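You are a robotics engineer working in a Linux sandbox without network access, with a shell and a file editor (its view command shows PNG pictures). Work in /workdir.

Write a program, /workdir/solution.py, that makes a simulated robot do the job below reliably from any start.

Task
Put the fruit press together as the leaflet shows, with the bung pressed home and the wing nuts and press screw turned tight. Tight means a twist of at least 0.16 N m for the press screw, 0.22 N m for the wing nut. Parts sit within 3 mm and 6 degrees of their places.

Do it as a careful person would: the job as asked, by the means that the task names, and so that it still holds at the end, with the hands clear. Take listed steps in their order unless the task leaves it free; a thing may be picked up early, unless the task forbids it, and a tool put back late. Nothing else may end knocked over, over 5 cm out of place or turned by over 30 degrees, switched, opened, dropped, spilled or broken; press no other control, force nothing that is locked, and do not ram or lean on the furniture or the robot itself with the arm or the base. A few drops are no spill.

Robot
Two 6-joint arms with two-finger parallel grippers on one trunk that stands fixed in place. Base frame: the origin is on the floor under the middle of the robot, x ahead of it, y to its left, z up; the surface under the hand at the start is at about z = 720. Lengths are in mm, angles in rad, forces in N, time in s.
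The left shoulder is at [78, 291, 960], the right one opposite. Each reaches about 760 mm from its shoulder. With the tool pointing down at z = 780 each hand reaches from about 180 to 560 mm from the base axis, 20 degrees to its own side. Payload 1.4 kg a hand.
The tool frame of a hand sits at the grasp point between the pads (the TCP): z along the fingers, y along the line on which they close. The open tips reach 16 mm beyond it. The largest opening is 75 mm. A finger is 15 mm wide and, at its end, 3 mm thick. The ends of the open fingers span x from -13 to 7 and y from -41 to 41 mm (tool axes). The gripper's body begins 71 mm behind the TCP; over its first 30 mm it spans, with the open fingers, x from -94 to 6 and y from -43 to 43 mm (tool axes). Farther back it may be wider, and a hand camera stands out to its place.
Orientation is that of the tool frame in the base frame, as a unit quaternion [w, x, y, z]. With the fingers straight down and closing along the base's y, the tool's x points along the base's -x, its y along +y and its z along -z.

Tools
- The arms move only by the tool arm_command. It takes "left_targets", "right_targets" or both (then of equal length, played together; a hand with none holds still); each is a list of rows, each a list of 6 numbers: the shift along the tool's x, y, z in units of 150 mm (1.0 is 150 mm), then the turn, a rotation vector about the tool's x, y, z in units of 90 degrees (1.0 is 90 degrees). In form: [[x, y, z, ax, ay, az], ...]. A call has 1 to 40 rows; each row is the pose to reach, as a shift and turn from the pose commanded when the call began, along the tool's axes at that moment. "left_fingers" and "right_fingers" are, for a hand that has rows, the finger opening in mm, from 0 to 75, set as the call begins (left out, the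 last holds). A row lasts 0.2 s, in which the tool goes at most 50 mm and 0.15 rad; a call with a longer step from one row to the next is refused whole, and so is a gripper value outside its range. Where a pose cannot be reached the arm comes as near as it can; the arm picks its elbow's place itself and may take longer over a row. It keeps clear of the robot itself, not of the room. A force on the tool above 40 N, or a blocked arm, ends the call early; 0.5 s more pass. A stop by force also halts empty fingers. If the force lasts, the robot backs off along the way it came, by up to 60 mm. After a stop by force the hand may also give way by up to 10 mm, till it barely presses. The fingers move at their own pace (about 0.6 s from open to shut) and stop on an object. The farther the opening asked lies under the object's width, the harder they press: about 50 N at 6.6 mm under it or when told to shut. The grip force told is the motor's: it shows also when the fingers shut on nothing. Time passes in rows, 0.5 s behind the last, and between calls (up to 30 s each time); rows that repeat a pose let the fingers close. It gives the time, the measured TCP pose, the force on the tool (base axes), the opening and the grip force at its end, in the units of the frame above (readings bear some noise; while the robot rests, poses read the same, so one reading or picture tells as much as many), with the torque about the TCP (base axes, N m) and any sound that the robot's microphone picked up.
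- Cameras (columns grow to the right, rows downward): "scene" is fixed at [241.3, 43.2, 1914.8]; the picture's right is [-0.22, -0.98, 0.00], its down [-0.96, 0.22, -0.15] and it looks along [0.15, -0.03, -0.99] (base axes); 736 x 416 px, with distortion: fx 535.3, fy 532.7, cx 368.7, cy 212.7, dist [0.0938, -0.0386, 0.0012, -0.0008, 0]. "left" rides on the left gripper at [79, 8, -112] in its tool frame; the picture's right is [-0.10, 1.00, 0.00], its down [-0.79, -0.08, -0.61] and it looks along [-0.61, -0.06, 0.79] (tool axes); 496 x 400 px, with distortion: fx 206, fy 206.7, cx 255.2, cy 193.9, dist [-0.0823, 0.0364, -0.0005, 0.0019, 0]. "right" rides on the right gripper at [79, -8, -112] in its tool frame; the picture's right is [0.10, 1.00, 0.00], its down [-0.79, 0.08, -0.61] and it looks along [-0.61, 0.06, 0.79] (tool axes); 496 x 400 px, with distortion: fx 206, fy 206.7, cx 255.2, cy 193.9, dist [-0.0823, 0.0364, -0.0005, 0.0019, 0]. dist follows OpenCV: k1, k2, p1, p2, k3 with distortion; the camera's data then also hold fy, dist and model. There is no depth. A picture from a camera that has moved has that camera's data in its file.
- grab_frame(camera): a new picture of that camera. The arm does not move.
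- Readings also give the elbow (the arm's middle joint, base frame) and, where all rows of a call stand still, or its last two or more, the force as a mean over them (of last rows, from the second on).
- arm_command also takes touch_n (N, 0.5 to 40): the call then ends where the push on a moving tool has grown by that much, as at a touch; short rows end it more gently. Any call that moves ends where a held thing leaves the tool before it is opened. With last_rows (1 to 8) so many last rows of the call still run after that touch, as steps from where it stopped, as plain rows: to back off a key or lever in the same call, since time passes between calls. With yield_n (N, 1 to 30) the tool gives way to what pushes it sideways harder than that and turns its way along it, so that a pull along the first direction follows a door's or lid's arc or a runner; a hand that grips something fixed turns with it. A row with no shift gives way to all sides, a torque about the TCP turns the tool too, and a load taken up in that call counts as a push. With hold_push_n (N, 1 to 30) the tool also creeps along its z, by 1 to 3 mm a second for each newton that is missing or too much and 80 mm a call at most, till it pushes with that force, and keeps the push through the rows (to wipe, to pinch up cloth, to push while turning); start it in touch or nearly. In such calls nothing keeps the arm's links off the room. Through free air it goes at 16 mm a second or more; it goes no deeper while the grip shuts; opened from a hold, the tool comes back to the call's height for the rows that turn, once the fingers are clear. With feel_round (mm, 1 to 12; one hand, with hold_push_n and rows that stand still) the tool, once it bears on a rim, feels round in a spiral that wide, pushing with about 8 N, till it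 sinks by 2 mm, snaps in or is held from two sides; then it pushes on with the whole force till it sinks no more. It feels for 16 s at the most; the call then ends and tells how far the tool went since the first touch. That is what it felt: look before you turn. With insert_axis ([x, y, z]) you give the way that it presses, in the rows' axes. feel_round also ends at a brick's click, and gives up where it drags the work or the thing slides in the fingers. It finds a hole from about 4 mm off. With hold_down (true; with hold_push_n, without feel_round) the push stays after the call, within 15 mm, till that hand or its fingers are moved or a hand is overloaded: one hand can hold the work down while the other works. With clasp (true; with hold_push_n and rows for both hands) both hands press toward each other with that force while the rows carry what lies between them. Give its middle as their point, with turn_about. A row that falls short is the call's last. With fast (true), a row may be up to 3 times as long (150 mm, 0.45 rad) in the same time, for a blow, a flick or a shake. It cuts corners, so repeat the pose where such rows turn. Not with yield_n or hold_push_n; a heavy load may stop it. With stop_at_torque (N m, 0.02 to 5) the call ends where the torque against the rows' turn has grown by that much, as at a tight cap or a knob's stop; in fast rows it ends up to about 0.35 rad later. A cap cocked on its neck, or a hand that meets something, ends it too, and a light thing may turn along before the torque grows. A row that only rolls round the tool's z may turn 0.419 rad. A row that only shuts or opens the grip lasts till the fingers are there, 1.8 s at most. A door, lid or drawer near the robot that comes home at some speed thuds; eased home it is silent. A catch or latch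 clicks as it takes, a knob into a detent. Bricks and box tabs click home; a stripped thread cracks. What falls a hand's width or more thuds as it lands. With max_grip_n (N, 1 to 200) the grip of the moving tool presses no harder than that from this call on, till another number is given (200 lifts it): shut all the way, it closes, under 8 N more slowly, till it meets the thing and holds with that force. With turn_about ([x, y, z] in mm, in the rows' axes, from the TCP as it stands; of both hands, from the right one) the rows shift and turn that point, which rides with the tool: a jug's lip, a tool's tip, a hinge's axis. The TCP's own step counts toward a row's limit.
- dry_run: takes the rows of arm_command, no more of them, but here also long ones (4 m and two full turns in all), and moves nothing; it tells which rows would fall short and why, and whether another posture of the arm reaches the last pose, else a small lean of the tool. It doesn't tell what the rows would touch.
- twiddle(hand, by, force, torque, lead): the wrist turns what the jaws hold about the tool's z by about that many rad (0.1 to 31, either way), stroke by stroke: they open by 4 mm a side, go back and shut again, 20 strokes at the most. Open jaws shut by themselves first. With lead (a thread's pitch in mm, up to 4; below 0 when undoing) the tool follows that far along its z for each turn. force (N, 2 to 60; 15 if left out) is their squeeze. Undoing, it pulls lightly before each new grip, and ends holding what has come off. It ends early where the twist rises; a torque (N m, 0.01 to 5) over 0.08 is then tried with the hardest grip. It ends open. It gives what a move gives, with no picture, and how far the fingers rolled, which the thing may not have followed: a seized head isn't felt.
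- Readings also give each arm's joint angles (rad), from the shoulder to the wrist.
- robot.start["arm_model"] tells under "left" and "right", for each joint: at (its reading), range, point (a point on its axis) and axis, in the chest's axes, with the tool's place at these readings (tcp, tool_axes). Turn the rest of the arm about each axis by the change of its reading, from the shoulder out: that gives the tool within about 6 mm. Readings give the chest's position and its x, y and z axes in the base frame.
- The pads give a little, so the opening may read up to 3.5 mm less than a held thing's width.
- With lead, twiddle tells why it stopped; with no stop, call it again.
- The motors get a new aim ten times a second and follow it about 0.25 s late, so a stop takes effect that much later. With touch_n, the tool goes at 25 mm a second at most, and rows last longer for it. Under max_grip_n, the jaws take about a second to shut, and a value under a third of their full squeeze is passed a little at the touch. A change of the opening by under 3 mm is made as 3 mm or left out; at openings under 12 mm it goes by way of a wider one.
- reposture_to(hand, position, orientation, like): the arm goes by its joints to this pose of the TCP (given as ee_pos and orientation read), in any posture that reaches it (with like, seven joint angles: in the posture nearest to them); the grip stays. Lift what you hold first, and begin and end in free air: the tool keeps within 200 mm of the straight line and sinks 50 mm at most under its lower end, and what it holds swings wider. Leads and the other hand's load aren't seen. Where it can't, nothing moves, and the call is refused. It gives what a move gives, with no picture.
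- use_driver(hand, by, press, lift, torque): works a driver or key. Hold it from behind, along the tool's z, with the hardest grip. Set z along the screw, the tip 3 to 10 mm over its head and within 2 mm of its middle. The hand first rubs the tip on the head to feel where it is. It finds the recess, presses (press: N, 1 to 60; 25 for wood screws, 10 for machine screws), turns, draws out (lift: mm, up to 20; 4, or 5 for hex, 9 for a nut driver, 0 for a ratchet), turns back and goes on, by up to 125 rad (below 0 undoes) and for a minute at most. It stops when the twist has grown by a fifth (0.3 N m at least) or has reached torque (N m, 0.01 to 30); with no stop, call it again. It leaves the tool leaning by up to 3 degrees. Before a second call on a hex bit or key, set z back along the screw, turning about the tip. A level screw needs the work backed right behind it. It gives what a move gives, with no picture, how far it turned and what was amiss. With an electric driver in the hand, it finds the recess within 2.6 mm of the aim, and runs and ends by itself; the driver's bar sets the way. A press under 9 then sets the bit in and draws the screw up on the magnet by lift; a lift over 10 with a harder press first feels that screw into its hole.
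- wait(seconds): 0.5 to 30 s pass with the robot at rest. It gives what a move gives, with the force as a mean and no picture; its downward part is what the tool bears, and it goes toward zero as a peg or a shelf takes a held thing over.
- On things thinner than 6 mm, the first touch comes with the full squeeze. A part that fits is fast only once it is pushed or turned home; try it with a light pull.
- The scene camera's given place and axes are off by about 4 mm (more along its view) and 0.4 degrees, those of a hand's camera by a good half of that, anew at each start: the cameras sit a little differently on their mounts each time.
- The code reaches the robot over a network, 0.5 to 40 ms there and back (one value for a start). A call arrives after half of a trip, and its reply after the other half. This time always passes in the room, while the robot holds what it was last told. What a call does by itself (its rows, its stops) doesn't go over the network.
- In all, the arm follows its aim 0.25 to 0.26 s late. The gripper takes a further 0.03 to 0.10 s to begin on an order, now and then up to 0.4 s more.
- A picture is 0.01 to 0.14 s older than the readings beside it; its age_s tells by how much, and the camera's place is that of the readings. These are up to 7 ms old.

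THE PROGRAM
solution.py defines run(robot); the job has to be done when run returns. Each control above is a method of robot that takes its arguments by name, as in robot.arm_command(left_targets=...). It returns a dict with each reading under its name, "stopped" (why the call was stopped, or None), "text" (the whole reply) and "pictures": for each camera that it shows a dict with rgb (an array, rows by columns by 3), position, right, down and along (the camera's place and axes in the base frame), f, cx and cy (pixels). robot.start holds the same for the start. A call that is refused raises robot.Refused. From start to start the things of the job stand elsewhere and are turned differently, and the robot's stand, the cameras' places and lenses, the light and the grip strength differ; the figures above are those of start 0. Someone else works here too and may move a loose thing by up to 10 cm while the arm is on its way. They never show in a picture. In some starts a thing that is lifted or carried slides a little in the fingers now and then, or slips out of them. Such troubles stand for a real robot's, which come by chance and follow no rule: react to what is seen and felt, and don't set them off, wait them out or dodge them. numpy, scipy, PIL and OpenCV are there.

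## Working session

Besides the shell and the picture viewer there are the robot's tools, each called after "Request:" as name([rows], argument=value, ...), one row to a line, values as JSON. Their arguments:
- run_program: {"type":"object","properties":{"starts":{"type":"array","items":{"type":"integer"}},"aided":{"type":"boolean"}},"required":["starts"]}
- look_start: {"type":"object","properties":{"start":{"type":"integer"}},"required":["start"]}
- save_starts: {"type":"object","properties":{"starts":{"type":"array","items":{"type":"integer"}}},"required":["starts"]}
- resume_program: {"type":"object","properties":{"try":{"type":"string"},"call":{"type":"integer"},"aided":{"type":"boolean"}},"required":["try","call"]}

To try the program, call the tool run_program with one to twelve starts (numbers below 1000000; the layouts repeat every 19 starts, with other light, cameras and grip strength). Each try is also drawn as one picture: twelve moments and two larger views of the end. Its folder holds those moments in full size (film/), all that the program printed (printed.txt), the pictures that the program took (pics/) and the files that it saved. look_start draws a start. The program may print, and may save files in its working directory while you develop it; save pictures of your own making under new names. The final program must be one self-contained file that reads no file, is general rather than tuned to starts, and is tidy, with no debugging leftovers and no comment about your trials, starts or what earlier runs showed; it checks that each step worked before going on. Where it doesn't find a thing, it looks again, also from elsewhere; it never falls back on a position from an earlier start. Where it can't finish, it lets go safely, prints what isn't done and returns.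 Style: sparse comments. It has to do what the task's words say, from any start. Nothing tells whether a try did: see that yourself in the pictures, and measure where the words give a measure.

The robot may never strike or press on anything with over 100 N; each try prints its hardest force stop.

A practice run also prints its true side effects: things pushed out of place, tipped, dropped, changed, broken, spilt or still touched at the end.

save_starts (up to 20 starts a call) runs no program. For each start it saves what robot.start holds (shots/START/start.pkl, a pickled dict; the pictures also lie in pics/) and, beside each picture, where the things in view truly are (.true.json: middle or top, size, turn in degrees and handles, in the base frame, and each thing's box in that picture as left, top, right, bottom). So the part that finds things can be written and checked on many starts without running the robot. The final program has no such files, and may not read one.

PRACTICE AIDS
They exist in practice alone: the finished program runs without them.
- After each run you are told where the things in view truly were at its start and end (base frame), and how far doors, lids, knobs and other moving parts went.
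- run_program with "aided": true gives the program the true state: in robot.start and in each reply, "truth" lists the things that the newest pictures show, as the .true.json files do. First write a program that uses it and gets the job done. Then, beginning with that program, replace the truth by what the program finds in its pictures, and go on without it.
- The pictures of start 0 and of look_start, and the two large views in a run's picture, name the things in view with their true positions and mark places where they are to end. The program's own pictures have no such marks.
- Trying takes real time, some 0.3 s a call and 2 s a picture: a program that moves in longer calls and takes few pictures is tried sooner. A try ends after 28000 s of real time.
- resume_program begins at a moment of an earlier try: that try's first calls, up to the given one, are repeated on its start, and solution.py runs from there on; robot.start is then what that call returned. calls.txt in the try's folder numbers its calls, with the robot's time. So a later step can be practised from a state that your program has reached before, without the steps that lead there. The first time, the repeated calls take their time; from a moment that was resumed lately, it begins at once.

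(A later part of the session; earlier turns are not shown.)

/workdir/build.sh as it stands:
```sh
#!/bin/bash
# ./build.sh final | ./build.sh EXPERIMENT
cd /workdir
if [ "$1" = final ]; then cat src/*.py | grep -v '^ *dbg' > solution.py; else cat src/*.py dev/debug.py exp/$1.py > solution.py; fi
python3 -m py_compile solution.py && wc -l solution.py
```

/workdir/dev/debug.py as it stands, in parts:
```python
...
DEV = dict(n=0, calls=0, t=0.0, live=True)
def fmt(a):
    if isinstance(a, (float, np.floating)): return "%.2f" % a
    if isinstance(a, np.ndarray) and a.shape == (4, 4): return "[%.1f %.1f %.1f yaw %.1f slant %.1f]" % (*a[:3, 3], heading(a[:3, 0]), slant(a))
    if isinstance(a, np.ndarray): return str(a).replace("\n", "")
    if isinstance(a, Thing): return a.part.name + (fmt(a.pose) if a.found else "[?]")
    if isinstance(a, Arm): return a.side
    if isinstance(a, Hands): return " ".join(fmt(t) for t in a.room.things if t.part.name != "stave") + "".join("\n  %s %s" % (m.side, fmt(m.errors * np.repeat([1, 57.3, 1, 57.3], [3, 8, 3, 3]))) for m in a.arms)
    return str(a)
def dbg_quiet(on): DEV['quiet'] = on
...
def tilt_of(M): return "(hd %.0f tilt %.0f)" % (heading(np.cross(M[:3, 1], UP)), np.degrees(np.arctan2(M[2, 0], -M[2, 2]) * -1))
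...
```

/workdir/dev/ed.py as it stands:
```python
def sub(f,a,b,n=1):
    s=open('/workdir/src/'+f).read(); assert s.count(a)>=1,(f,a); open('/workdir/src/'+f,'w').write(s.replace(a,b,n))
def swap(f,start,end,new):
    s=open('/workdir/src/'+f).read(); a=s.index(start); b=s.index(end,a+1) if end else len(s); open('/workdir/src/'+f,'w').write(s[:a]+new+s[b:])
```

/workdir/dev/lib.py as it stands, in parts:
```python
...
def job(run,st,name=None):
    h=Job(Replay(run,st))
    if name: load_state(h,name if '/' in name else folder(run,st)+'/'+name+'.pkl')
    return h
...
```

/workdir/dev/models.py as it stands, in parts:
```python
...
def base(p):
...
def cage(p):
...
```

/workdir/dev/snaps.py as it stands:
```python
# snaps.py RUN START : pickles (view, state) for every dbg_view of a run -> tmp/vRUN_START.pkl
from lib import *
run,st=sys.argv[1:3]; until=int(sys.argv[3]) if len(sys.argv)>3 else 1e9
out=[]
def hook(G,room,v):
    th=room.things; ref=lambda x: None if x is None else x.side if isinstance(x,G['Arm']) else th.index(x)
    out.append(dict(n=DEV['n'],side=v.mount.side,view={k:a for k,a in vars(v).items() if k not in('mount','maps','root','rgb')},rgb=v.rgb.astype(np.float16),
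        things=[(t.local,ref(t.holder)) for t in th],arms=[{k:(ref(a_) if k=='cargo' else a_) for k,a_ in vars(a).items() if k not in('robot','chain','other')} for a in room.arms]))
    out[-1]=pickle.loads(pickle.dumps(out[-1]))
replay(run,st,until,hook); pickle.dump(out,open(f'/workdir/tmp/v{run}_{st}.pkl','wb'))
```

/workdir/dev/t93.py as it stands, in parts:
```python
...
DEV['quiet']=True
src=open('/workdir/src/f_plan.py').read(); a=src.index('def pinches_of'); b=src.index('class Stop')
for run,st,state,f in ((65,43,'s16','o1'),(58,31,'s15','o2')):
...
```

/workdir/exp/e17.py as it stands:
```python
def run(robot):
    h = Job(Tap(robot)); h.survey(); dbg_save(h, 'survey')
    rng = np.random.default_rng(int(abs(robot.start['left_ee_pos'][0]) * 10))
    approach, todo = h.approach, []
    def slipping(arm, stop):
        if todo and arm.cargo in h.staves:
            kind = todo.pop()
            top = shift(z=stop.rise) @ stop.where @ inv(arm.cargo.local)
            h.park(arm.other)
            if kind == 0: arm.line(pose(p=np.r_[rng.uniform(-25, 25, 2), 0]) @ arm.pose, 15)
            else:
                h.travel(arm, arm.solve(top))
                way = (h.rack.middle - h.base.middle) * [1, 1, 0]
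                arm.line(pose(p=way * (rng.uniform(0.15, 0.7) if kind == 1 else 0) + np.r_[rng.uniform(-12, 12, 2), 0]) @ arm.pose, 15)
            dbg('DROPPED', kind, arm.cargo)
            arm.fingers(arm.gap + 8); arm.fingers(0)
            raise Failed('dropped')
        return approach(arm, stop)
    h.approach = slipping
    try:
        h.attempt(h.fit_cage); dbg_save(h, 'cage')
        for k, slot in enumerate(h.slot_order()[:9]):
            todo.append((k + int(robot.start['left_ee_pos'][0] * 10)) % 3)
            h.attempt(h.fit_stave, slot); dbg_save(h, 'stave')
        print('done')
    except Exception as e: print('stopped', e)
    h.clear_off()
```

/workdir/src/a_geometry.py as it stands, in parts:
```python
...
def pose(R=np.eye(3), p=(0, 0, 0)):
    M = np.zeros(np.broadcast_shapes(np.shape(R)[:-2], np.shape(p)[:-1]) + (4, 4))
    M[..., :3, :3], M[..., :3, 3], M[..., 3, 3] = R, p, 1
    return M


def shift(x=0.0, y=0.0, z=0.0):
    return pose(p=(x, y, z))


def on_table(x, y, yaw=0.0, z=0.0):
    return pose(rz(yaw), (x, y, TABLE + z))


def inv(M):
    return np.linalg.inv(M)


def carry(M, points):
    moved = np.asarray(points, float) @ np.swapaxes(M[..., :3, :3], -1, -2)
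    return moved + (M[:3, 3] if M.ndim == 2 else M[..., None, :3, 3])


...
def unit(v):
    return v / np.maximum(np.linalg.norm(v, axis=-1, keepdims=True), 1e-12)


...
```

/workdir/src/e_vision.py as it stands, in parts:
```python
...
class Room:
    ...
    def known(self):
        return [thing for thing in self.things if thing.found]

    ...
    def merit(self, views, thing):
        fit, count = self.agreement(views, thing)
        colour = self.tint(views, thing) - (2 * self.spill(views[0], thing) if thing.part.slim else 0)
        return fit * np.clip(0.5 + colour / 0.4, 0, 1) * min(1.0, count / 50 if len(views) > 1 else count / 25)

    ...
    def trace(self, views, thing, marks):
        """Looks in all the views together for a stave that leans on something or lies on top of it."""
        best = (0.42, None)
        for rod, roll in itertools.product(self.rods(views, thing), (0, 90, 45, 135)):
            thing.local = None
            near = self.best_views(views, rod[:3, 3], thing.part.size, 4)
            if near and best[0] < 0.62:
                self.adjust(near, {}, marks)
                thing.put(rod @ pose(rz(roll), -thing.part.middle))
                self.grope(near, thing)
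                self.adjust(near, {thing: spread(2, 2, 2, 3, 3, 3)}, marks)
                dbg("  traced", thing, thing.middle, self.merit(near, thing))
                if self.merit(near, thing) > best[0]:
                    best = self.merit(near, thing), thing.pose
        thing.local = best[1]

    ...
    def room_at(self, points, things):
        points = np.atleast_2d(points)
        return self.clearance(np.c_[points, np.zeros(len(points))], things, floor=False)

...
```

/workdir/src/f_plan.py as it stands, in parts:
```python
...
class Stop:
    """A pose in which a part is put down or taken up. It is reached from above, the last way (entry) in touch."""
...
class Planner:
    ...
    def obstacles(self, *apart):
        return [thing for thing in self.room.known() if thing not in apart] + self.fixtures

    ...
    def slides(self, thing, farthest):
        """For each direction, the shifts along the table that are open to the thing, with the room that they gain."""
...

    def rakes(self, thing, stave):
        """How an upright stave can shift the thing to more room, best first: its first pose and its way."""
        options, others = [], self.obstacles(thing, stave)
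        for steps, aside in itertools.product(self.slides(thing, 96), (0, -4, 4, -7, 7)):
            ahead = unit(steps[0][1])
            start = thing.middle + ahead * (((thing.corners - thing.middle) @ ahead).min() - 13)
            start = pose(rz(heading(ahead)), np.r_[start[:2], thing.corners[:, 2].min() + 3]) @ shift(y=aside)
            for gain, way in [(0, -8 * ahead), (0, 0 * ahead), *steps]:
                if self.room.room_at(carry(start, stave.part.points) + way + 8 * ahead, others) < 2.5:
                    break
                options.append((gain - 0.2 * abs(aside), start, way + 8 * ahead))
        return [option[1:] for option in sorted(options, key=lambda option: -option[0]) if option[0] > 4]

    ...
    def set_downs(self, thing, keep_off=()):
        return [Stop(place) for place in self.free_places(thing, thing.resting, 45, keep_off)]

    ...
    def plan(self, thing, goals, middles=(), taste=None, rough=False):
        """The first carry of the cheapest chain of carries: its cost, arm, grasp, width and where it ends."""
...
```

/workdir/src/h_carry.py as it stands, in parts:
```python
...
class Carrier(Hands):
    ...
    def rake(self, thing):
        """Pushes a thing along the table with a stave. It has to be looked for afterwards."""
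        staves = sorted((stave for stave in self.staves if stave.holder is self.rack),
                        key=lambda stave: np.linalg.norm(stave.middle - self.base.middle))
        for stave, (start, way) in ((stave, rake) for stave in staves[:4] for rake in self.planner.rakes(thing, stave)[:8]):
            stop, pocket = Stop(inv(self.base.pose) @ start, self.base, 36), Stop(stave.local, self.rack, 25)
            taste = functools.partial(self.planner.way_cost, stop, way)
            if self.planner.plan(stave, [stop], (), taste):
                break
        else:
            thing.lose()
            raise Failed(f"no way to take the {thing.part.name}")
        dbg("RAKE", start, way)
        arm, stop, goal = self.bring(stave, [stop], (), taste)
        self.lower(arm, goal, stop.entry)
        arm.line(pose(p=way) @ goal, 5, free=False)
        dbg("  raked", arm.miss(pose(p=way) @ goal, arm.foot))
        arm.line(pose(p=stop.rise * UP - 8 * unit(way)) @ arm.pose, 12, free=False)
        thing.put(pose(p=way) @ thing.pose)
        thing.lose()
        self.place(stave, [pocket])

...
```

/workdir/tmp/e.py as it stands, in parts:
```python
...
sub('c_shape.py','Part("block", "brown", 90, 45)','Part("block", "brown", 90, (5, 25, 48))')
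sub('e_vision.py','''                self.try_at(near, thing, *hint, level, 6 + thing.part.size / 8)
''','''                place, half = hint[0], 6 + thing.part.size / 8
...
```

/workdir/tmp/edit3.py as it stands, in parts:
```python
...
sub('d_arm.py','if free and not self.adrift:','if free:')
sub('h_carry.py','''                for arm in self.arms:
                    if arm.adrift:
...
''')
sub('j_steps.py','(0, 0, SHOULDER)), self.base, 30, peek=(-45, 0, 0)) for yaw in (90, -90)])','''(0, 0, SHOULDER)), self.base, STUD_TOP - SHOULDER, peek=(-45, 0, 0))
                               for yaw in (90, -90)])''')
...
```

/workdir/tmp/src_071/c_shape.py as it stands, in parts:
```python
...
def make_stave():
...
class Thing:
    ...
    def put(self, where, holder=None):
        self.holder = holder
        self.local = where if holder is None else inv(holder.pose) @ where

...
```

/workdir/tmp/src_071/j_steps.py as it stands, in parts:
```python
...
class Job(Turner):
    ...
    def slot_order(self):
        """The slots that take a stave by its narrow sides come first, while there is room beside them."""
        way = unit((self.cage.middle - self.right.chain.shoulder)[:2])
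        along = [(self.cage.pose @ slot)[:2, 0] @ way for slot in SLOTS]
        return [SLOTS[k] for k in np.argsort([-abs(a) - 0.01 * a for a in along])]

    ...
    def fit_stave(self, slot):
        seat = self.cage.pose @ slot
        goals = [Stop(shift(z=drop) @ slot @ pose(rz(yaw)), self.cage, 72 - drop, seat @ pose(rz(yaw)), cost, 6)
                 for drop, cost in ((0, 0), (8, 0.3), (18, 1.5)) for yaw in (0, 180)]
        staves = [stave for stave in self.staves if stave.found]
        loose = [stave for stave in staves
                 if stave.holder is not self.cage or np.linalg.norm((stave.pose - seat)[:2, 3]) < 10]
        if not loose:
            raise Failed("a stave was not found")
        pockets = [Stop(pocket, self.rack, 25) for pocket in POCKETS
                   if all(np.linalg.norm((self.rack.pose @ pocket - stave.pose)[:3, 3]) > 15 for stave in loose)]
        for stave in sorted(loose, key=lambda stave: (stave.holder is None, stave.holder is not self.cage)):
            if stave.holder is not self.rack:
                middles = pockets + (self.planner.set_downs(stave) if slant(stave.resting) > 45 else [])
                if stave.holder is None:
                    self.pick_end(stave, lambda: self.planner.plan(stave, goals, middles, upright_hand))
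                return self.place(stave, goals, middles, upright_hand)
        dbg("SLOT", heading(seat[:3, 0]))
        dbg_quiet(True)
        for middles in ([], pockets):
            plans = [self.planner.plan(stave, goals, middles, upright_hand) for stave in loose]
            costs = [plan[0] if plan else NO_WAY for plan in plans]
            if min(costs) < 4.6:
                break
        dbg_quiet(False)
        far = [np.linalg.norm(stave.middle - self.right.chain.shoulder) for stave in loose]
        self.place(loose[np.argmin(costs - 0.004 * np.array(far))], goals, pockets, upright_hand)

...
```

```bash
cd /workdir && for s in 1 2 3 6; do echo "== $s"; grep "DROPPED\|FAILED\|TRACE\|FIND stave\[[0-9]\|RAKE\|MAKE\|STOPPED\|SAVE\|CRASH" runs/077_start$s/log.txt | grep -v "FAILED dropped" | cut -d' ' -f1,3- | cut -c1-110 | awk '{k=$0; sub(/^[^ ]* /,"",k); if(k!=p) print; p=k}' | head -60; done
```

```text
== 1
51/16 SAVE 0 cage
61/18 DROPPED 0 stave[604.9 -220.4 852.3 yaw -0.1 slant 0.4]
66/20 FIND stave[631.5 -162.3 725.0 yaw 86.1 slant 90.0]
66/20 RAKE [608.7 -113.4 723.0 yaw 0.0 slant 0.0] [24.  0.  0.]
99/29 FIND stave[649.7 -161.1 725.1 yaw 91.6 slant 90.0]
99/29 FAILED no way to take the stave 
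102/31 FIND stave[649.6 -159.3 725.2 yaw 91.5 slant 90.0]
102/31 FAILED no way to take the stave 
105/33 FIND stave[649.6 -159.4 725.3 yaw 91.2 slant 90.0]
105/33 FAILED no way to take the stave 
108/35 FIND stave[650.2 -159.6 725.5 yaw 91.7 slant 90.0]
108/35 FAILED no way to take the stave 
111/37 FIND stave[649.6 -159.8 725.5 yaw 91.3 slant 90.0]
111/37 FAILED no way to take the stave 
114/39 FIND stave[649.3 -158.8 725.6 yaw 91.6 slant 90.0]
114/39 FAILED no way to take the stave 
117/41 FIND stave[649.3 -159.5 725.7 yaw 91.3 slant 90.0]
117/41 FAILED no way to take the stave 
120/43 FIND stave[649.6 -159.1 725.8 yaw 91.8 slant 90.0]
120/43 FAILED no way to take the stave 
123/45 FIND stave[649.2 -161.0 725.9 yaw 91.4 slant 90.0]
123/45 FAILED no way to take the stave 
126/47 FIND stave[649.3 -160.0 726.1 yaw 91.5 slant 90.0]
126/47 FAILED no way to take the stave 
129/49 FIND stave[649.0 -160.5 726.1 yaw 91.4 slant 90.0]
129/49 FAILED no way to take the stave 
132/51 FIND stave[649.7 -159.7 726.3 yaw 91.7 slant 90.0]
132/51 FAILED no way to take the stave 
135/53 FIND stave[649.0 -160.4 726.4 yaw 91.4 slant 90.0]
135/53 FAILED no way to take the stave 
138/55 FIND stave[648.9 -160.0 726.4 yaw 91.4 slant 90.0]
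138/55 FAILED no way to take the stave 
141/57 FIND stave[649.2 -160.9 726.5 yaw 91.5 slant 90.0]
141/57 FAILED no way to take the stave 
144/59 FIND stave[648.7 -159.9 726.6 yaw 91.3 slant 90.0]
144/59 FAILED no way to take the stave 
147/61 FIND stave[648.8 -160.5 726.5 yaw 91.3 slant 90.0]
147/61 FAILED no way to take the stave 
150/63 FIND stave[648.8 -160.2 726.6 yaw 91.6 slant 90.0]
150/63 FAILED no way to take the stave 
153/65 FIND stave[649.0 -160.8 726.7 yaw 91.3 slant 90.0]
153/65 FAILED no way to take the stave 
== 2
55/16 SAVE 0 cage
66/18 DROPPED 2 stave[543.5 98.7 853.0 yaw 45.2 slant 0.4]
72/20 FIND stave[569.4 141.5 729.9 yaw 128.4 slant 90.0]
139/33 SAVE 1 stave
153/35 DROPPED 0 stave[604.3 -174.7 856.8 yaw 0.2 slant 0.5]
158/37 FIND stave[712.8 -203.9 725.1 yaw 148.1 slant 90.0]
158/37 RAKE [620.3 -191.6 723.1 yaw 15.0 slant 0.0] [15.45  4.14  0.  ]
194/46 FIND stave[713.5 -202.7 725.1 yaw 149.1 slant 90.0]
241/54 SAVE 2 stave
252/56 DROPPED 1 stave[560.8 16.8 853.6 yaw 15.3 slant 0.4]
257/58 FIND stave[590.5 -47.8 725.1 yaw 45.3 slant 90.0]
277/62 FIND stave[319.6 -92.9 725.0 yaw 30.5 slant 90.0]
326/71 SAVE 3 stave
336/73 DROPPED 2 stave[447.7 57.6 852.0 yaw 15.0 slant 0.2]
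376/90 TRACE stave[522.9 95.0 751.7 yaw -74.7 slant 77.9]
376/90 FAILED no way to take the stave 
414/106 TRACE stave[523.7 95.2 754.3 yaw -67.3 slant 80.6]
414/106 FAILED no way to take the stave 
433/115 FIND stave[432.9 104.5 746.2 yaw 136.6 slant 0.0]
436/116 FAILED the stave is not where it was 
477/133 TRACE stave[523.1 95.8 754.3 yaw -69.5 slant 81.1]
477/133 FAILED no way to take the stave 
515/150 TRACE stave[522.6 95.1 752.8 yaw -69.5 slant 80.0]
515/150 FAILED no way to take the stave 
560/169 TRACE stave[522.9 95.1 752.9 yaw -70.9 slant 79.8]
560/169 FAILED no way to take the stave 
606/188 TRACE stave[523.0 95.6 754.0 yaw -68.9 slant 80.7]
606/188 FAILED no way to take the stave 
656/208 TRACE stave[523.1 94.5 755.9 yaw -75.3 slant 80.0]
656/208 FAILED no way to take the stave 
700/226 TRACE stave[532.8 100.3 743.6 yaw 47.6 slant 1.9]
730/231 SAVE 4 stave
742/233 DROPPED 0 stave[517.5 -178.4 851.9 yaw -1.6 slant 0.4]
749/236 FIND stave[622.8 -75.2 725.1 yaw 94.9 slant 90.0]
749/236 FAILED no way to take the stave 
752/238 FIND stave[623.5 -74.6 725.2 yaw 95.0 slant 90.0]
752/238 FAILED no way to take the stave 
755/240 FIND stave[623.2 -73.5 725.2 yaw 95.1 slant 90.0]
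755/240 FAILED no way to take the stave 
758/242 FIND stave[623.5 -73.6 725.1 yaw 94.8 slant 90.0]
758/242 FAILED no way to take the stave 
761/244 FIND stave[623.3 -73.3 725.1 yaw 95.1 slant 90.0]
761/244 FAILED no way to take the stave 
764/246 FIND stave[623.6 -73.4 724.9 yaw 94.6 slant 90.0]
764/246 FAILED no way to take the stave 
767/248 FIND stave[623.3 -72.4 724.8 yaw 94.7 slant 90.0]
767/248 FAILED no way to take the stave 
770/250 FIND stave[623.8 -73.3 724.7 yaw 94.7 slant 90.0]
770/250 FAILED no way to take the stave 
773/252 FIND stave[623.7 -72.1 724.6 yaw 94.7 slant 90.0]
773/252 FAILED no way to take the stave 
776/254 FIND stave[624.2 -73.4 724.4 yaw 94.7 slant 90.0]
776/254 FAILED no way to take the stave 
779/256 FIND stave[623.8 -72.2 724.3 yaw 94.7 slant 90.0]
779/256 FAILED no way to take the stave 
782/258 FIND stave[624.3 -73.2 724.3 yaw 94.8 slant 90.0]
782/258 FAILED no way to take the stave 
785/260 FIND stave[624.1 -71.6 724.2 yaw 94.8 slant 90.0]
785/260 FAILED no way to take the stave 
788/262 FIND stave[624.6 -73.2 724.0 yaw 95.0 slant 90.0]
== 3
51/16 SAVE 0 cage
60/18 DROPPED 2 stave[524.6 157.4 853.1 yaw 44.8 slant 0.4]
65/20 FIND stave[662.5 142.0 725.1 yaw 126.3 slant 90.0]
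91/25 SAVE 1 stave
100/27 DROPPED 0 stave[557.8 -95.7 850.0 yaw 1.0 slant 0.8]
163/52 TRACE stave[550.4 -96.1 750.3 yaw 173.0 slant 0.2]
189/57 SAVE 2 stave
201/59 DROPPED 1 stave[564.6 -2.4 853.2 yaw 15.4 slant 0.3]
210/64 FIND stave[566.2 -5.7 720.0 yaw 17.2 slant 0.0]
253/74 SAVE 3 stave
263/76 DROPPED 2 stave[436.6 95.5 856.4 yaw 14.9 slant 0.4]
273/81 FIND stave[369.9 -64.7 725.0 yaw 104.6 slant 90.0]
286/83 STOPPED stopped in row 6 (right hand): the held thing left the tool; the commanded pose is now the meas
290/83 FAILED the arm was stopped 
294/85 FIND stave[377.1 -65.7 725.0 yaw 106.4 slant 90.0]
320/90 SAVE 4 stave
334/92 DROPPED 0 stave[526.6 -122.7 847.2 yaw -0.0 slant 0.9]
376/111 FIND stave[540.3 -123.8 724.4 yaw -0.4 slant 0.2]
386/113 FAILED the stave was missed 
415/118 SAVE 5 stave
418/119 FAILED the stave is not where it was 
465/140 TRACE stave[515.3 -130.0 751.1 yaw 179.4 slant 12.4]
475/142 DROPPED 1 stave[488.2 -26.6 858.6 yaw 75.2 slant 0.7]
520/162 TRACE stave[486.8 -26.1 719.7 yaw 74.7 slant 1.0]
563/172 SAVE 6 stave
573/174 DROPPED 2 stave[538.3 88.9 855.2 yaw -15.6 slant 0.3]
583/179 FIND stave[571.4 44.4 725.0 yaw 46.6 slant 90.0]
583/179 FAILED no way to take the stave 
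586/181 FIND stave[570.1 43.1 725.1 yaw 46.1 slant 90.0]
586/181 FAILED no way to take the stave 
589/183 FIND stave[571.3 43.4 725.1 yaw 45.8 slant 90.0]
589/183 FAILED no way to take the stave 
592/185 FIND stave[571.4 40.5 730.0 yaw 137.0 slant 90.0]
597/187 FAILED the stave lies otherwise 
598/187 FAILED no way to take the stave 
602/189 FIND stave[570.4 45.5 725.0 yaw 45.3 slant 90.0]
602/189 FAILED no way to take the stave 
605/191 FIND stave[569.1 42.6 725.0 yaw 45.6 slant 90.0]
605/191 FAILED no way to take the stave 
608/193 FIND stave[571.1 43.5 725.0 yaw 44.5 slant 90.0]
608/193 FAILED no way to take the stave 
611/195 FIND stave[569.2 42.3 725.0 yaw 45.3 slant 90.0]
611/195 FAILED no way to take the stave 
614/197 FIND stave[569.4 42.2 725.1 yaw 46.3 slant 90.0]
614/197 FAILED no way to take the stave 
617/199 FIND stave[569.0 42.2 725.1 yaw 46.2 slant 90.0]
617/199 FAILED no way to take the stave 
620/201 FIND stave[571.8 42.7 725.0 yaw 46.1 slant 90.0]
620/201 FAILED no way to take the stave 
623/203 FIND stave[569.7 43.0 725.0 yaw 45.5 slant 90.0]
623/203 FAILED no way to take the stave 
626/205 FIND stave[571.4 43.2 725.0 yaw 46.0 slant 90.0]
626/205 FAILED no way to take the stave 
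629/207 FIND stave[569.3 42.3 725.1 yaw 45.8 slant 90.0]
629/207 FAILED no way to take the stave 
632/209 FIND stave[571.6 42.9 725.0 yaw 45.1 slant 90.0]
632/209 FAILED no way to take the stave 
635/211 FIND stave[568.9 42.5 725.0 yaw 44.9 slant 90.0]
635/211 FAILED no way to take the stave 
638/213 FIND stave[570.2 45.0 725.0 yaw 45.3 slant 90.0]
== 6
52/16 SAVE 0 cage
62/18 DROPPED 2 stave[522.4 54.8 853.2 yaw 45.2 slant 0.4]
67/20 FIND stave[649.5 26.6 725.1 yaw 120.9 slant 90.0]
154/34 SAVE 1 stave
162/36 DROPPED 0 stave[581.3 -216.8 852.1 yaw -0.8 slant 0.2]
207/56 TRACE stave[643.5 -234.8 754.5 yaw -129.1 slant 88.7]
225/60 FIND stave[325.8 -235.7 725.1 yaw -39.7 slant 90.0]
249/65 SAVE 2 stave
261/67 DROPPED 1 stave[580.3 -109.1 851.9 yaw 14.9 slant 0.8]
266/69 FIND stave[659.1 -86.5 725.3 yaw 97.1 slant 90.0]
266/69 FAILED no way to take the stave 
270/71 FIND stave[661.0 -87.5 725.5 yaw 97.0 slant 90.0]
270/71 FAILED no way to take the stave 
275/73 FIND stave[658.9 -89.2 725.7 yaw 97.6 slant 90.0]
275/73 FAILED no way to take the stave 
278/75 FIND stave[658.5 -89.0 725.8 yaw 96.7 slant 90.0]
278/75 FAILED no way to take the stave 
281/77 FIND stave[658.0 -88.0 725.9 yaw 96.8 slant 90.0]
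281/77 FAILED no way to take the stave 
284/79 FIND stave[658.4 -88.6 726.0 yaw 96.6 slant 90.0]
284/79 FAILED no way to take the stave 
287/81 FIND stave[657.9 -87.1 726.2 yaw 97.3 slant 90.0]
287/81 FAILED no way to take the stave 
290/83 FIND stave[657.7 -87.2 726.4 yaw 97.3 slant 90.0]
290/83 FAILED no way to take the stave 
294/85 FIND stave[659.2 -88.3 725.2 yaw 97.1 slant 90.0]
294/85 FAILED no way to take the stave 
297/87 FIND stave[658.0 -87.2 725.4 yaw 96.5 slant 90.0]
297/87 FAILED no way to take the stave 
301/89 FIND stave[661.0 -88.1 725.6 yaw 97.3 slant 90.0]
301/89 FAILED no way to take the stave 
306/91 FIND stave[659.1 -88.7 725.8 yaw 97.4 slant 90.0]
306/91 FAILED no way to take the stave 
309/93 FIND stave[658.0 -89.0 725.9 yaw 96.4 slant 90.0]
309/93 FAILED no way to take the stave 
312/95 FIND stave[657.9 -87.8 726.0 yaw 97.2 slant 90.0]
312/95 FAILED no way to take the stave 
315/97 FIND stave[658.0 -86.8 726.3 yaw 97.5 slant 90.0]
315/97 FAILED no way to take the stave 
319/99 FIND stave[657.5 -87.2 726.3 yaw 96.4 slant 90.0]
319/99 FAILED no way to take the stave 
322/101 FIND stave[656.7 -88.3 726.4 yaw 97.2 slant 90.0]
322/101 FAILED no way to take the stave 
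326/103 FIND stave[658.1 -88.8 726.6 yaw 97.3 slant 90.0]
326/103 FAILED no way to take the stave 
329/105 FIND stave[658.5 -89.3 725.0 yaw 96.7 slant 90.0]
329/105 FAILED no way to take the stave 
```

```bash
cd /workdir/dev && cat > t115.py <<'E'
from lib import *
DEV['log']=io.StringIO()
def lying(x,y,yaw,edge=False): return on_table(x,y,yaw)@make_stave().rests[2 if edge else 1][0]
for st,x,y,yaw in ((1,648,-112,90),(1,631,-113,86),(2,617,-27,95),(3,604,81,46),(6,652,-40,97)):
    h=job(77,st,'s0'); P=h.planner; s=h.staves[0]; s.put(lying(x,y,yaw)); out=[]
    for k in (0,5,10,11):
        for t,slot in zip(h.staves[1:k+1],h.slot_order()): t.put(h.cage.pose@slot,h.cage)
        t0=time.time(); p=P.plan(s,P.set_downs(s),rough=True)
        out.append((k,p and '%.1f %s'%(p[0],tilt_of(s.pose@p[2]))))
    print(st,x,y,out)
E
python3 t115.py
```

```text
1 648 -112 [(0, None), (5, '5.9 (hd 45 tilt 40)'), (10, '5.4 (hd 45 tilt 40)'), (11, '5.4 (hd 45 tilt 40)')]
1 631 -113 [(0, None), (5, '5.6 (hd 45 tilt 40)'), (10, '4.8 (hd 60 tilt 40)'), (11, '4.8 (hd 60 tilt 40)')]
2 617 -27 [(0, None), (5, '6.0 (hd 53 tilt 40)'), (10, '5.3 (hd 53 tilt 40)'), (11, '5.3 (hd 53 tilt 40)')]
3 604 81 [(0, None), (5, None), (10, None), (11, None)]
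6 652 -40 [(0, None), (5, None), (10, None), (11, None)]
```

```bash
cd /workdir && cat > /tmp/edit4.py <<'E'
from ed import *
sub('e_vision.py','''        best = (0.42, None)
''','''        best, taken = (0.42, None), self.known()
''')
sub('e_vision.py','''                if self.merit(near, thing) > best[0]:
                    best = self.merit(near, thing), thing.pose
''','''                merit = self.merit(near, thing)
                if merit > best[0] and self.room_at(carry(thing.pose, thing.part.spots), taken) > -3:
                    best = merit, thing.pose
''')
sub('f_plan.py','''    def rakes(self, thing, stave):
        """How an upright stave can shift the thing to more room, best first: its first pose and its way."""
        options, others = [], self.obstacles(thing, stave)
        for steps, aside in itertools.product(self.slides(thing, 96), (0, -4, 4, -7, 7)):
''','''    def at_hand(self, thing, way=(0, 0, 0)):
        """Whether a hand could take the thing anyhow, as it lies or after a shift."""
        place = thing.local
        thing.put(pose(p=way) @ thing.pose, thing.holder)
        dbg_quiet(True)
        plan = self.plan(thing, [Stop(thing.pose)], rough=True)
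        dbg_quiet(False)
        thing.local = place
        return plan is not None

    def rake_ways(self, thing):
        """The slides of the thing, with a premium on those that bring it to hand."""
        return [[(gain + 25 * (k % 3 == 2 and self.at_hand(thing, way)), way) for k, (gain, way) in enumerate(steps)]
                for steps in self.slides(thing, 96)]

    def rakes(self, thing, stave, slides):
        """How an upright stave can make these slides of the thing, best first: its first pose and its way."""
        options, others = [], self.obstacles(thing, stave)
        for steps, aside in itertools.product(slides, (0, -4, 4, -7, 7)):
''')
sub('h_carry.py','''        for stave, (start, way) in ((stave, rake) for stave in staves[:4] for rake in self.planner.rakes(thing, stave)[:8]):
''','''        slides = self.planner.rake_ways(thing) if staves else []
        options = ((stave, *rake) for stave in staves[:4] for rake in self.planner.rakes(thing, stave, slides)[:8])
        for stave, start, way in options:
''')
sub('j_steps.py','''        for stave in sorted(loose, key=lambda stave: (stave.holder is None, stave.holder is not self.cage)):
''','''        if sum(stave.holder is self.rack for stave in loose) > 1:
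            # A fallen stave that no hand gets at waits till the rack is out of the way.
            loose = [stave for stave in loose if stave.holder or self.planner.at_hand(stave)]
        for stave in sorted(loose, key=lambda stave: (stave.holder is None, stave.holder is not self.cage)):
''')
E
PYTHONPATH=dev python3 /tmp/edit4.py; cd dev; cat > t116.py <<'E'
from lib import *
DEV['log']=io.StringIO()
def lying(x,y,yaw,edge=False): return on_table(x,y,yaw)@make_stave().rests[2 if edge else 1][0]
def rake_plan(h,thing):
    staves=sorted((s for s in h.staves if s.holder is h.rack),key=lambda s:np.linalg.norm(s.middle-h.base.middle))
    t0=time.time(); slides=h.planner.rake_ways(thing); t1=time.time()-t0
    for stave in staves[:4]:
        R=h.planner.rakes(thing,stave,slides)
        for i,(start,way) in enumerate(R[:40]):
            stop=Stop(inv(h.base.pose)@start,h.base,36)
            if h.planner.plan(stave,[stop],(),functools.partial(h.planner.way_cost,stop,way)): return '%.0fs #%d of %d'%(t1,i,len(R)),fmt(start),way,h.planner.at_hand(thing,way-8*unit(way))
    return '%.0fs none of %d'%(t1,len(R))
for st,x,y,yaw in ((3,604,81,46),(6,652,-40,97),(6,630,10,90),(6,640,40,0)):
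    h=job(77,st,'s0'); P=h.planner; s=h.staves[0]; s.put(lying(x,y,yaw))
    for t,slot in zip(h.staves[2:],h.slot_order()): t.put(h.cage.pose@slot,h.cage)
    print(st,x,y,P.at_hand(s),rake_plan(h,s))
h=job(24,17,'survey'); print(h.planner.at_hand(h.bung),fmt(h.bung),rake_plan(h,h.bung))
E
python3 t116.py
```

```text
3 604 81 False ('2s #23 of 65', '[598.9 127.0 723.0 yaw -75.0 slant 0.0]', array([ 20.71, -77.27,   0.  ]), True)
6 652 -40 False 3s none of 262
6 630 10 False ('3s #1 of 77', '[613.8 -50.4 723.0 yaw 75.0 slant 0.0]', array([ 8.28, 30.91,  0.  ]), True)
6 640 40 False 5s none of 133Traceback (most recent call last):
  File "/workdir/dev/t116.py", line 17, in <module>
    h=job(24,17,'survey'); print(h.planner.at_hand(h.bung),fmt(h.bung),rake_plan(h,h.bung))
  File "/workdir/dev/lib.py", line 48, in job
    h=Job(Replay(run,st))
          ~~~~~~^^^^^^^^
  File "/workdir/dev/lib.py", line 15, in __init__
    s.f=open(folder(run,start)+'/tape.pkl','rb'); s.start=pickle.load(s.f); s.until=until; DEV.update(n=0,calls=0,t=0.)
        ~~~~^^^^^^^^^^^^^^^^^^^^^^^^^^^^^^^^^^^^
FileNotFoundError: [Errno 2] No such file or directory: '/workdir/runs/024_start17/tape.pkl'
```

```bash
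cd /workdir && cat > /tmp/edit5.py <<'E'
from ed import *
swap('f_plan.py','    def at_hand(self','            ahead = unit(steps[0][1])','''    def at_hand(self, thing):
        """Whether a hand can take the thing anyhow as it lies."""
        return self.plan(thing, [Stop(thing.pose)], rough=True) is not None

    def rakes(self, thing, stave):
        """How an upright stave can shift the thing to more room, best first: its first pose and its way."""
        options, others = [], self.obstacles(thing, stave)
        for steps, aside in itertools.product(self.slides(thing, 96), (0, -4, 4, -7, 7)):
''')
sub('h_carry.py','''        slides = self.planner.rake_ways(thing) if staves else []
        options = ((stave, *rake) for stave in staves[:4] for rake in self.planner.rakes(thing, stave, slides)[:8])
        for stave, start, way in options:
''','''        for stave, (start, way) in ((stave, rake) for stave in staves[:4] for rake in self.planner.rakes(thing, stave)[:8]):
''')
E
PYTHONPATH=dev python3 /tmp/edit5.py; diff -r tmp/src_071 src | grep -v "^[0-9,]*[acd][0-9,]*$" | cut -c1-140
```

```text
diff -r tmp/src_071/a_geometry.py src/a_geometry.py
> from scipy.ndimage import map_coordinates
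> 
> 
> def levelled(M):
>     """M turned by the least that sets one of its axes upright."""
>     axis = M[:3, np.abs(M[2, :3]).argmax()]
>     axis = axis * np.sign(axis[2])
>     return pose(turn(np.arccos(min(axis[2], 1)) * unit(np.cross(axis, UP)))) @ M
diff -r tmp/src_071/e_vision.py src/e_vision.py
>     def rods(self, views, thing):
>         """Poses of a long thing, but for its roll, where the views agree on its colour and nothing else explains that."""
>         low, step, shape = np.r_[thing.last_seen[:2] - 200, TABLE], 4, (100, 100, 40)
>         cells, votes, voters = low + step * grid(*map(range, shape)), 0.0, 2.0
>         alike = [other for other in self.known() if other.part.colour == thing.part.colour]
>         for view in views:
>             free = np.float32(1 - cv2.dilate(self.silhouette(view, alike), np.ones((5, 5))))
>             uv = view.project(cells).reshape(-1, 1000, 2)
>             votes = votes + view.sample(free * view.colour(thing.part.colour), uv)
>             voters = voters + view.sample(free, uv)
>         votes = (votes / voters).reshape(shape)
>         middles = cells[np.argsort(-votes, None)[:1500]]
>         middles = middles[self.clearance(np.c_[middles, 0 * middles[:, 0]][:, None], self.known()) > 1]
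>         yaws, slants = grid(np.arange(0, 360, 10), np.arange(0, 91, 7.5)).T
>         turns = rz(yaws) @ ry(slants)
>         lines = middles[:, None, None] + turns[:, None, :, 2] * (thing.part.halves[2] * span(0.9, 0.225))[:, None]
>         scores = map_coordinates(votes, ((lines - low) / step).T, order=1).mean(0).T
>         for _ in range(4 if len(middles) else 0):
>             i, j = np.unravel_index(scores.argmax(), scores.shape)
>             dbg("  rod", middles[i], yaws[j], slants[j], scores[i, j])
>             yield pose(turns[j], middles[i])
>             scores[np.linalg.norm(middles - middles[i], axis=1) < 12] = 0
> 
>     def trace(self, views, thing, marks):
>         """Looks in all the views together for a stave that leans on something or lies on top of it."""
>         best, taken = (0.42, None), self.known()
>         for rod, roll in itertools.product(self.rods(views, thing), (0, 90, 45, 135)):
>             thing.local = None
>             near = self.best_views(views, rod[:3, 3], thing.part.size, 4)
>             if near and best[0] < 0.62:
>                 self.adjust(near, {}, marks)
>                 thing.put(rod @ pose(rz(roll), -thing.part.middle))
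>                 self.grope(near, thing)
>                 self.adjust(near, {thing: spread(2, 2, 2, 3, 3, 3)}, marks)
>                 dbg("  traced", thing, thing.middle, self.merit(near, thing))
>                 merit = self.merit(near, thing)
>                 if merit > best[0] and self.room_at(carry(thing.pose, thing.part.spots), taken) > -3:
>                     best = merit, thing.pose
>         thing.local = best[1]
> 
diff -r tmp/src_071/f_plan.py src/f_plan.py
>     def at_hand(self, thing):
>         """Whether a hand can take the thing anyhow as it lies."""
>         return self.plan(thing, [Stop(thing.pose)], rough=True) is not None
> 
>         lie = lie if thing.part.small else levelled(lie)
diff -r tmp/src_071/g_job.py src/g_job.py
<         refuted, doubtful = [], []
---
>         views, refuted, doubtful = [], [], []
>             views.append(view)
>         for stave in self.staves:
>             if stave in self.lost():
>                 self.room.trace(views, stave, [self.base, self.rack])
>                 dbg("TRACE", stave)
diff -r tmp/src_071/h_carry.py src/h_carry.py
<             guesses.append((pose(ry(swing), np.outer(drop, down)) @ arm.held_as, 0, 3.8))
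---
>             pivot = TIP if thing in self.staves else np.zeros(3)
>             guesses.append((pose(ry(swing), pivot + np.outer(drop, down)) @ pose(p=-pivot) @ arm.held_as, 0, 3.8))
>         slid = np.linalg.norm((thing.local - arm.held_as)[:3, 3])
>         if thing in self.staves and not knocked and slid > 4 and best[0] < 0.52:
>             self.inspect(arm, view, True)
diff -r tmp/src_071/j_steps.py src/j_steps.py
>         if sum(stave.holder is self.rack for stave in loose) > 1:
>             # A fallen stave that no hand gets at waits till the rack is out of the way.
>             loose = [stave for stave in loose if stave.holder or self.planner.at_hand(stave)]
```

```bash
cd /workdir && python3 - <<'E'
s=open('exp/e17.py').read()
s=s.replace("enumerate(h.slot_order()[:9])","enumerate(h.slot_order())").replace("            todo.append((k","            if k < 4: todo.append((k")
open('exp/e17.py','w').write(s)
E
./build.sh e17
```

```text
2932 solution.py
```

Request:
run_program(starts=[1,7,10,13])

```text
start 1: the program ran to its end; ended at 1034 s after 601 calls; force stops 0; side effects: none; picture: runs/078_start1/film.png
truly, at the start (base frame, mm): strainer disc middle [347.0, 308.0, 730.0], turned 49.0 degrees; basket cage middle [499.0, 201.0, 756.0], turned -90.0 degrees; stave middle [496.0, -232.0, 773.0], turned 0.0 degrees; stave middle [496.0, -274.0, 773.0], turned 0.0 degrees; stave middle [496.0, -316.0, 773.0], turned 0.0 degrees; stave middle [496.0, -358.0, 773.0], turned 0.0 degrees; stave middle [540.0, -232.0, 773.0], turned 0.0 degrees; stave middle [540.0, -274.0, 773.0], turned 0.0 degrees; stave middle [540.0, -316.0, 773.0], turned 0.0 degrees; stave middle [540.0, -358.0, 773.0], turned 0.0 degrees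; stave middle [584.0, -232.0, 773.0], turned 0.0 degrees; stave middle [584.0, -274.0, 773.0], turned 0.0 degrees; stave middle [584.0, -316.0, 773.0], turned 0.0 degrees; stave middle [584.0, -358.0, 773.0], turned 0.0 degrees; press ram middle [335.0, 114.0, 764.0], turned -90.0 degrees; cross beam middle [409.0, -171.0, 733.0], turned -65.0 degrees
truly, at the end (base frame, mm): strainer disc middle [347.0, 308.0, 730.0], turned 49.0 degrees; basket cage middle [495.0, -40.0, 782.0], turned -90.0 degrees; stave middle [509.0, 14.0, 795.0], turned -105.0 degrees; stave middle [441.0, -25.0, 795.0], turned -15.0 degrees; stave middle [509.0, -94.0, 795.0], turned 105.0 degrees; stave middle [480.0, -94.0, 795.0], turned 75.0 degrees; stave middle [549.0, -54.0, 795.0], turned -15.0 degrees; stave middle [480.0, 14.0, 795.0], turned 106.0 degrees; stave middle [455.0, 0.0, 795.0], turned 135.0 degrees; stave middle [534.0, -80.0, 795.0], turned -45.0 degrees; stave middle [534.0, 0.0, 795.0], turned 45.0 degrees; stave middle [455.0, -80.0, 795.0], turned -135.0 degrees; stave middle [440.0, -54.0, 795.0], turned -165.0 degrees; stave middle [549.0, -26.0, 795.0], turned -165.0 degrees; press ram middle [335.0, 114.0, 764.0], turned -90.0 degrees; cross beam middle [410.0, -171.0, 733.0], turned -65.0 degrees
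done

start 7: the program ran to its end; ended at 3966 s after 1769 calls; force stops 0; side effects: none; picture: runs/078_start7/film.png
truly, at the start (base frame, mm): strainer disc middle [360.0, 425.0, 730.0], turned 169.0 degrees; basket cage middle [525.0, 307.0, 756.0], turned 66.0 degrees; stave middle [496.0, -132.0, 773.0], turned 0.0 degrees; stave middle [496.0, -174.0, 773.0], turned 0.0 degrees; stave middle [496.0, -216.0, 773.0], turned 0.0 degrees; stave middle [496.0, -258.0, 773.0], turned 0.0 degrees; stave middle [540.0, -132.0, 773.0], turned 0.0 degrees; stave middle [540.0, -174.0, 773.0], turned 0.0 degrees; stave middle [540.0, -216.0, 773.0], turned 0.0 degrees; stave middle [540.0, -258.0, 773.0], turned 0.0 degrees; stave middle [584.0, -132.0, 773.0], turned 0.0 degrees; stave middle [584.0, -174.0, 773.0], turned 0.0 degrees; stave middle [584.0, -216.0, 773.0], turned 0.0 degrees; stave middle [584.0, -258.0, 773.0], turned 0.0 degrees; press ram middle [329.0, 251.0, 764.0], turned -89.0 degrees; cross beam middle [373.0, 54.0, 733.0], turned -68.0 degrees
truly, at the end (base frame, mm): strainer disc middle [360.0, 425.0, 730.0], turned 169.0 degrees; basket cage middle [495.0, 60.0, 782.0], turned 90.0 degrees; stave middle [480.0, 6.0, 795.0], turned -105.0 degrees; stave middle [549.0, 45.0, 795.0], turned -15.0 degrees; stave middle [509.0, 114.0, 795.0], turned -105.0 degrees; stave middle [440.0, 74.0, 795.0], turned -15.0 degrees; stave middle [441.0, 46.0, 795.0], turned 15.0 degrees; stave middle [543.0, -174.0, 773.0], turned 0.0 degrees; stave middle [509.0, 6.0, 795.0], turned -76.0 degrees; stave middle [535.0, 100.0, 795.0], turned 45.0 degrees; stave middle [534.0, 20.0, 795.0], turned -46.0 degrees; stave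 middle [455.0, 21.0, 795.0], turned 45.0 degrees; stave middle [549.0, 74.0, 795.0], turned 15.0 degrees; press ram middle [499.0, 431.0, 764.0], turned -89.0 degrees; cross beam middle [425.0, 308.0, 733.0], turned -22.0 degrees; wing nut middle [282.0, 61.0, 728.0], turned -97.0 degrees
stopped a stave was not found

start 10: the program ran to its end; ended at 4067 s after 1625 calls; force stops 0; side effects: none; picture: runs/078_start10/film.png
truly, at the start (base frame, mm): strainer disc middle [389.0, 358.0, 730.0], turned 7.0 degrees; basket cage middle [565.0, 361.0, 756.0], turned 100.0 degrees; stave middle [496.0, -132.0, 773.0], turned 0.0 degrees; stave middle [496.0, -174.0, 773.0], turned 0.0 degrees; stave middle [496.0, -216.0, 773.0], turned 0.0 degrees; stave middle [496.0, -258.0, 773.0], turned 0.0 degrees; stave middle [540.0, -132.0, 773.0], turned 0.0 degrees; stave middle [540.0, -174.0, 773.0], turned 0.0 degrees; stave middle [540.0, -216.0, 773.0], turned 0.0 degrees; stave middle [540.0, -258.0, 773.0], turned 0.0 degrees; stave middle [584.0, -132.0, 773.0], turned 0.0 degrees; stave middle [584.0, -174.0, 773.0], turned 0.0 degrees; stave middle [584.0, -216.0, 773.0], turned 0.0 degrees; stave middle [584.0, -258.0, 773.0], turned 0.0 degrees; press ram middle [420.0, 169.0, 764.0], turned -62.0 degrees; cross beam middle [302.0, 154.0, 733.0], turned 81.0 degrees
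truly, at the end (base frame, mm): strainer disc middle [389.0, 358.0, 730.0], turned 7.0 degrees; basket cage middle [495.0, 60.0, 782.0], turned 90.0 degrees; stave middle [441.0, 75.0, 795.0], turned -15.0 degrees; stave middle [510.0, 114.0, 795.0], turned -105.0 degrees; stave middle [480.0, 6.0, 795.0], turned -105.0 degrees; stave middle [481.0, 114.0, 795.0], turned -75.0 degrees; stave middle [440.0, 46.0, 795.0], turned 14.0 degrees; stave middle [549.0, 46.0, 795.0], turned -15.0 degrees; stave middle [509.0, 6.0, 795.0], turned -75.0 degrees; stave middle [534.0, 20.0, 795.0], turned -46.0 degrees; stave middle [535.0, 100.0, 795.0], turned 45.0 degrees; stave middle [489.0, 64.0, 763.0], turned -58.0 degrees; stave middle [455.0, 21.0, 795.0], turned 45.0 degrees; press ram middle [420.0, 169.0, 764.0], turned -62.0 degrees; cross beam middle [302.0, 154.0, 733.0], turned 81.0 degrees; wing nut middle [320.0, -142.0, 728.0], turned 98.0 degrees
stopped a stave was not found

start 13: the program ran to its end; ended at 1336 s after 706 calls; force stops 0; side effects: none; picture: runs/078_start13/film.png
truly, at the start (base frame, mm): strainer disc middle [314.0, 374.0, 730.0], turned 41.0 degrees; basket cage middle [517.0, 433.0, 756.0], turned 154.0 degrees; stave middle [496.0, -82.0, 773.0], turned 0.0 degrees; stave middle [496.0, -124.0, 773.0], turned 0.0 degrees; stave middle [496.0, -166.0, 773.0], turned 0.0 degrees; stave middle [496.0, -208.0, 773.0], turned 0.0 degrees; stave middle [540.0, -82.0, 773.0], turned 0.0 degrees; stave middle [540.0, -124.0, 773.0], turned 0.0 degrees; stave middle [540.0, -166.0, 773.0], turned 0.0 degrees; stave middle [540.0, -208.0, 773.0], turned 0.0 degrees; stave middle [584.0, -82.0, 773.0],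 turned 0.0 degrees; stave middle [584.0, -124.0, 773.0], turned 0.0 degrees; stave middle [584.0, -166.0, 773.0], turned 0.0 degrees; stave middle [584.0, -208.0, 773.0], turned 0.0 degrees; press ram middle [570.0, 225.0, 764.0], turned 26.0 degrees; cross beam middle [395.0, 77.0, 733.0], turned 94.0 degrees
truly, at the end (base frame, mm): strainer disc middle [314.0, 374.0, 730.0], turned 41.0 degrees; basket cage middle [495.0, 110.0, 782.0], turned 90.0 degrees; stave middle [534.0, 70.0, 795.0], turned 136.0 degrees; stave middle [441.0, 125.0, 795.0], turned -15.0 degrees; stave middle [549.0, 96.0, 795.0], turned -15.0 degrees; stave middle [480.0, 164.0, 795.0], turned -75.0 degrees; stave middle [549.0, 125.0, 795.0], turned 15.0 degrees; stave middle [509.0, 164.0, 795.0], turned 75.0 degrees; stave middle [481.0, 56.0, 795.0], turned -105.0 degrees; stave middle [509.0, 56.0, 795.0], turned -75.0 degrees; stave middle [534.0, 150.0, 795.0], turned 45.0 degrees; stave middle [455.0, 70.0, 795.0], turned 45.0 degrees; stave middle [441.0, 96.0, 795.0], turned -165.0 degrees; stave middle [455.0, 149.0, 795.0], turned -45.0 degrees; press ram middle [586.0, 279.0, 764.0], turned 26.0 degrees; cross beam middle [395.0, 77.0, 733.0], turned 94.0 degrees
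done
```

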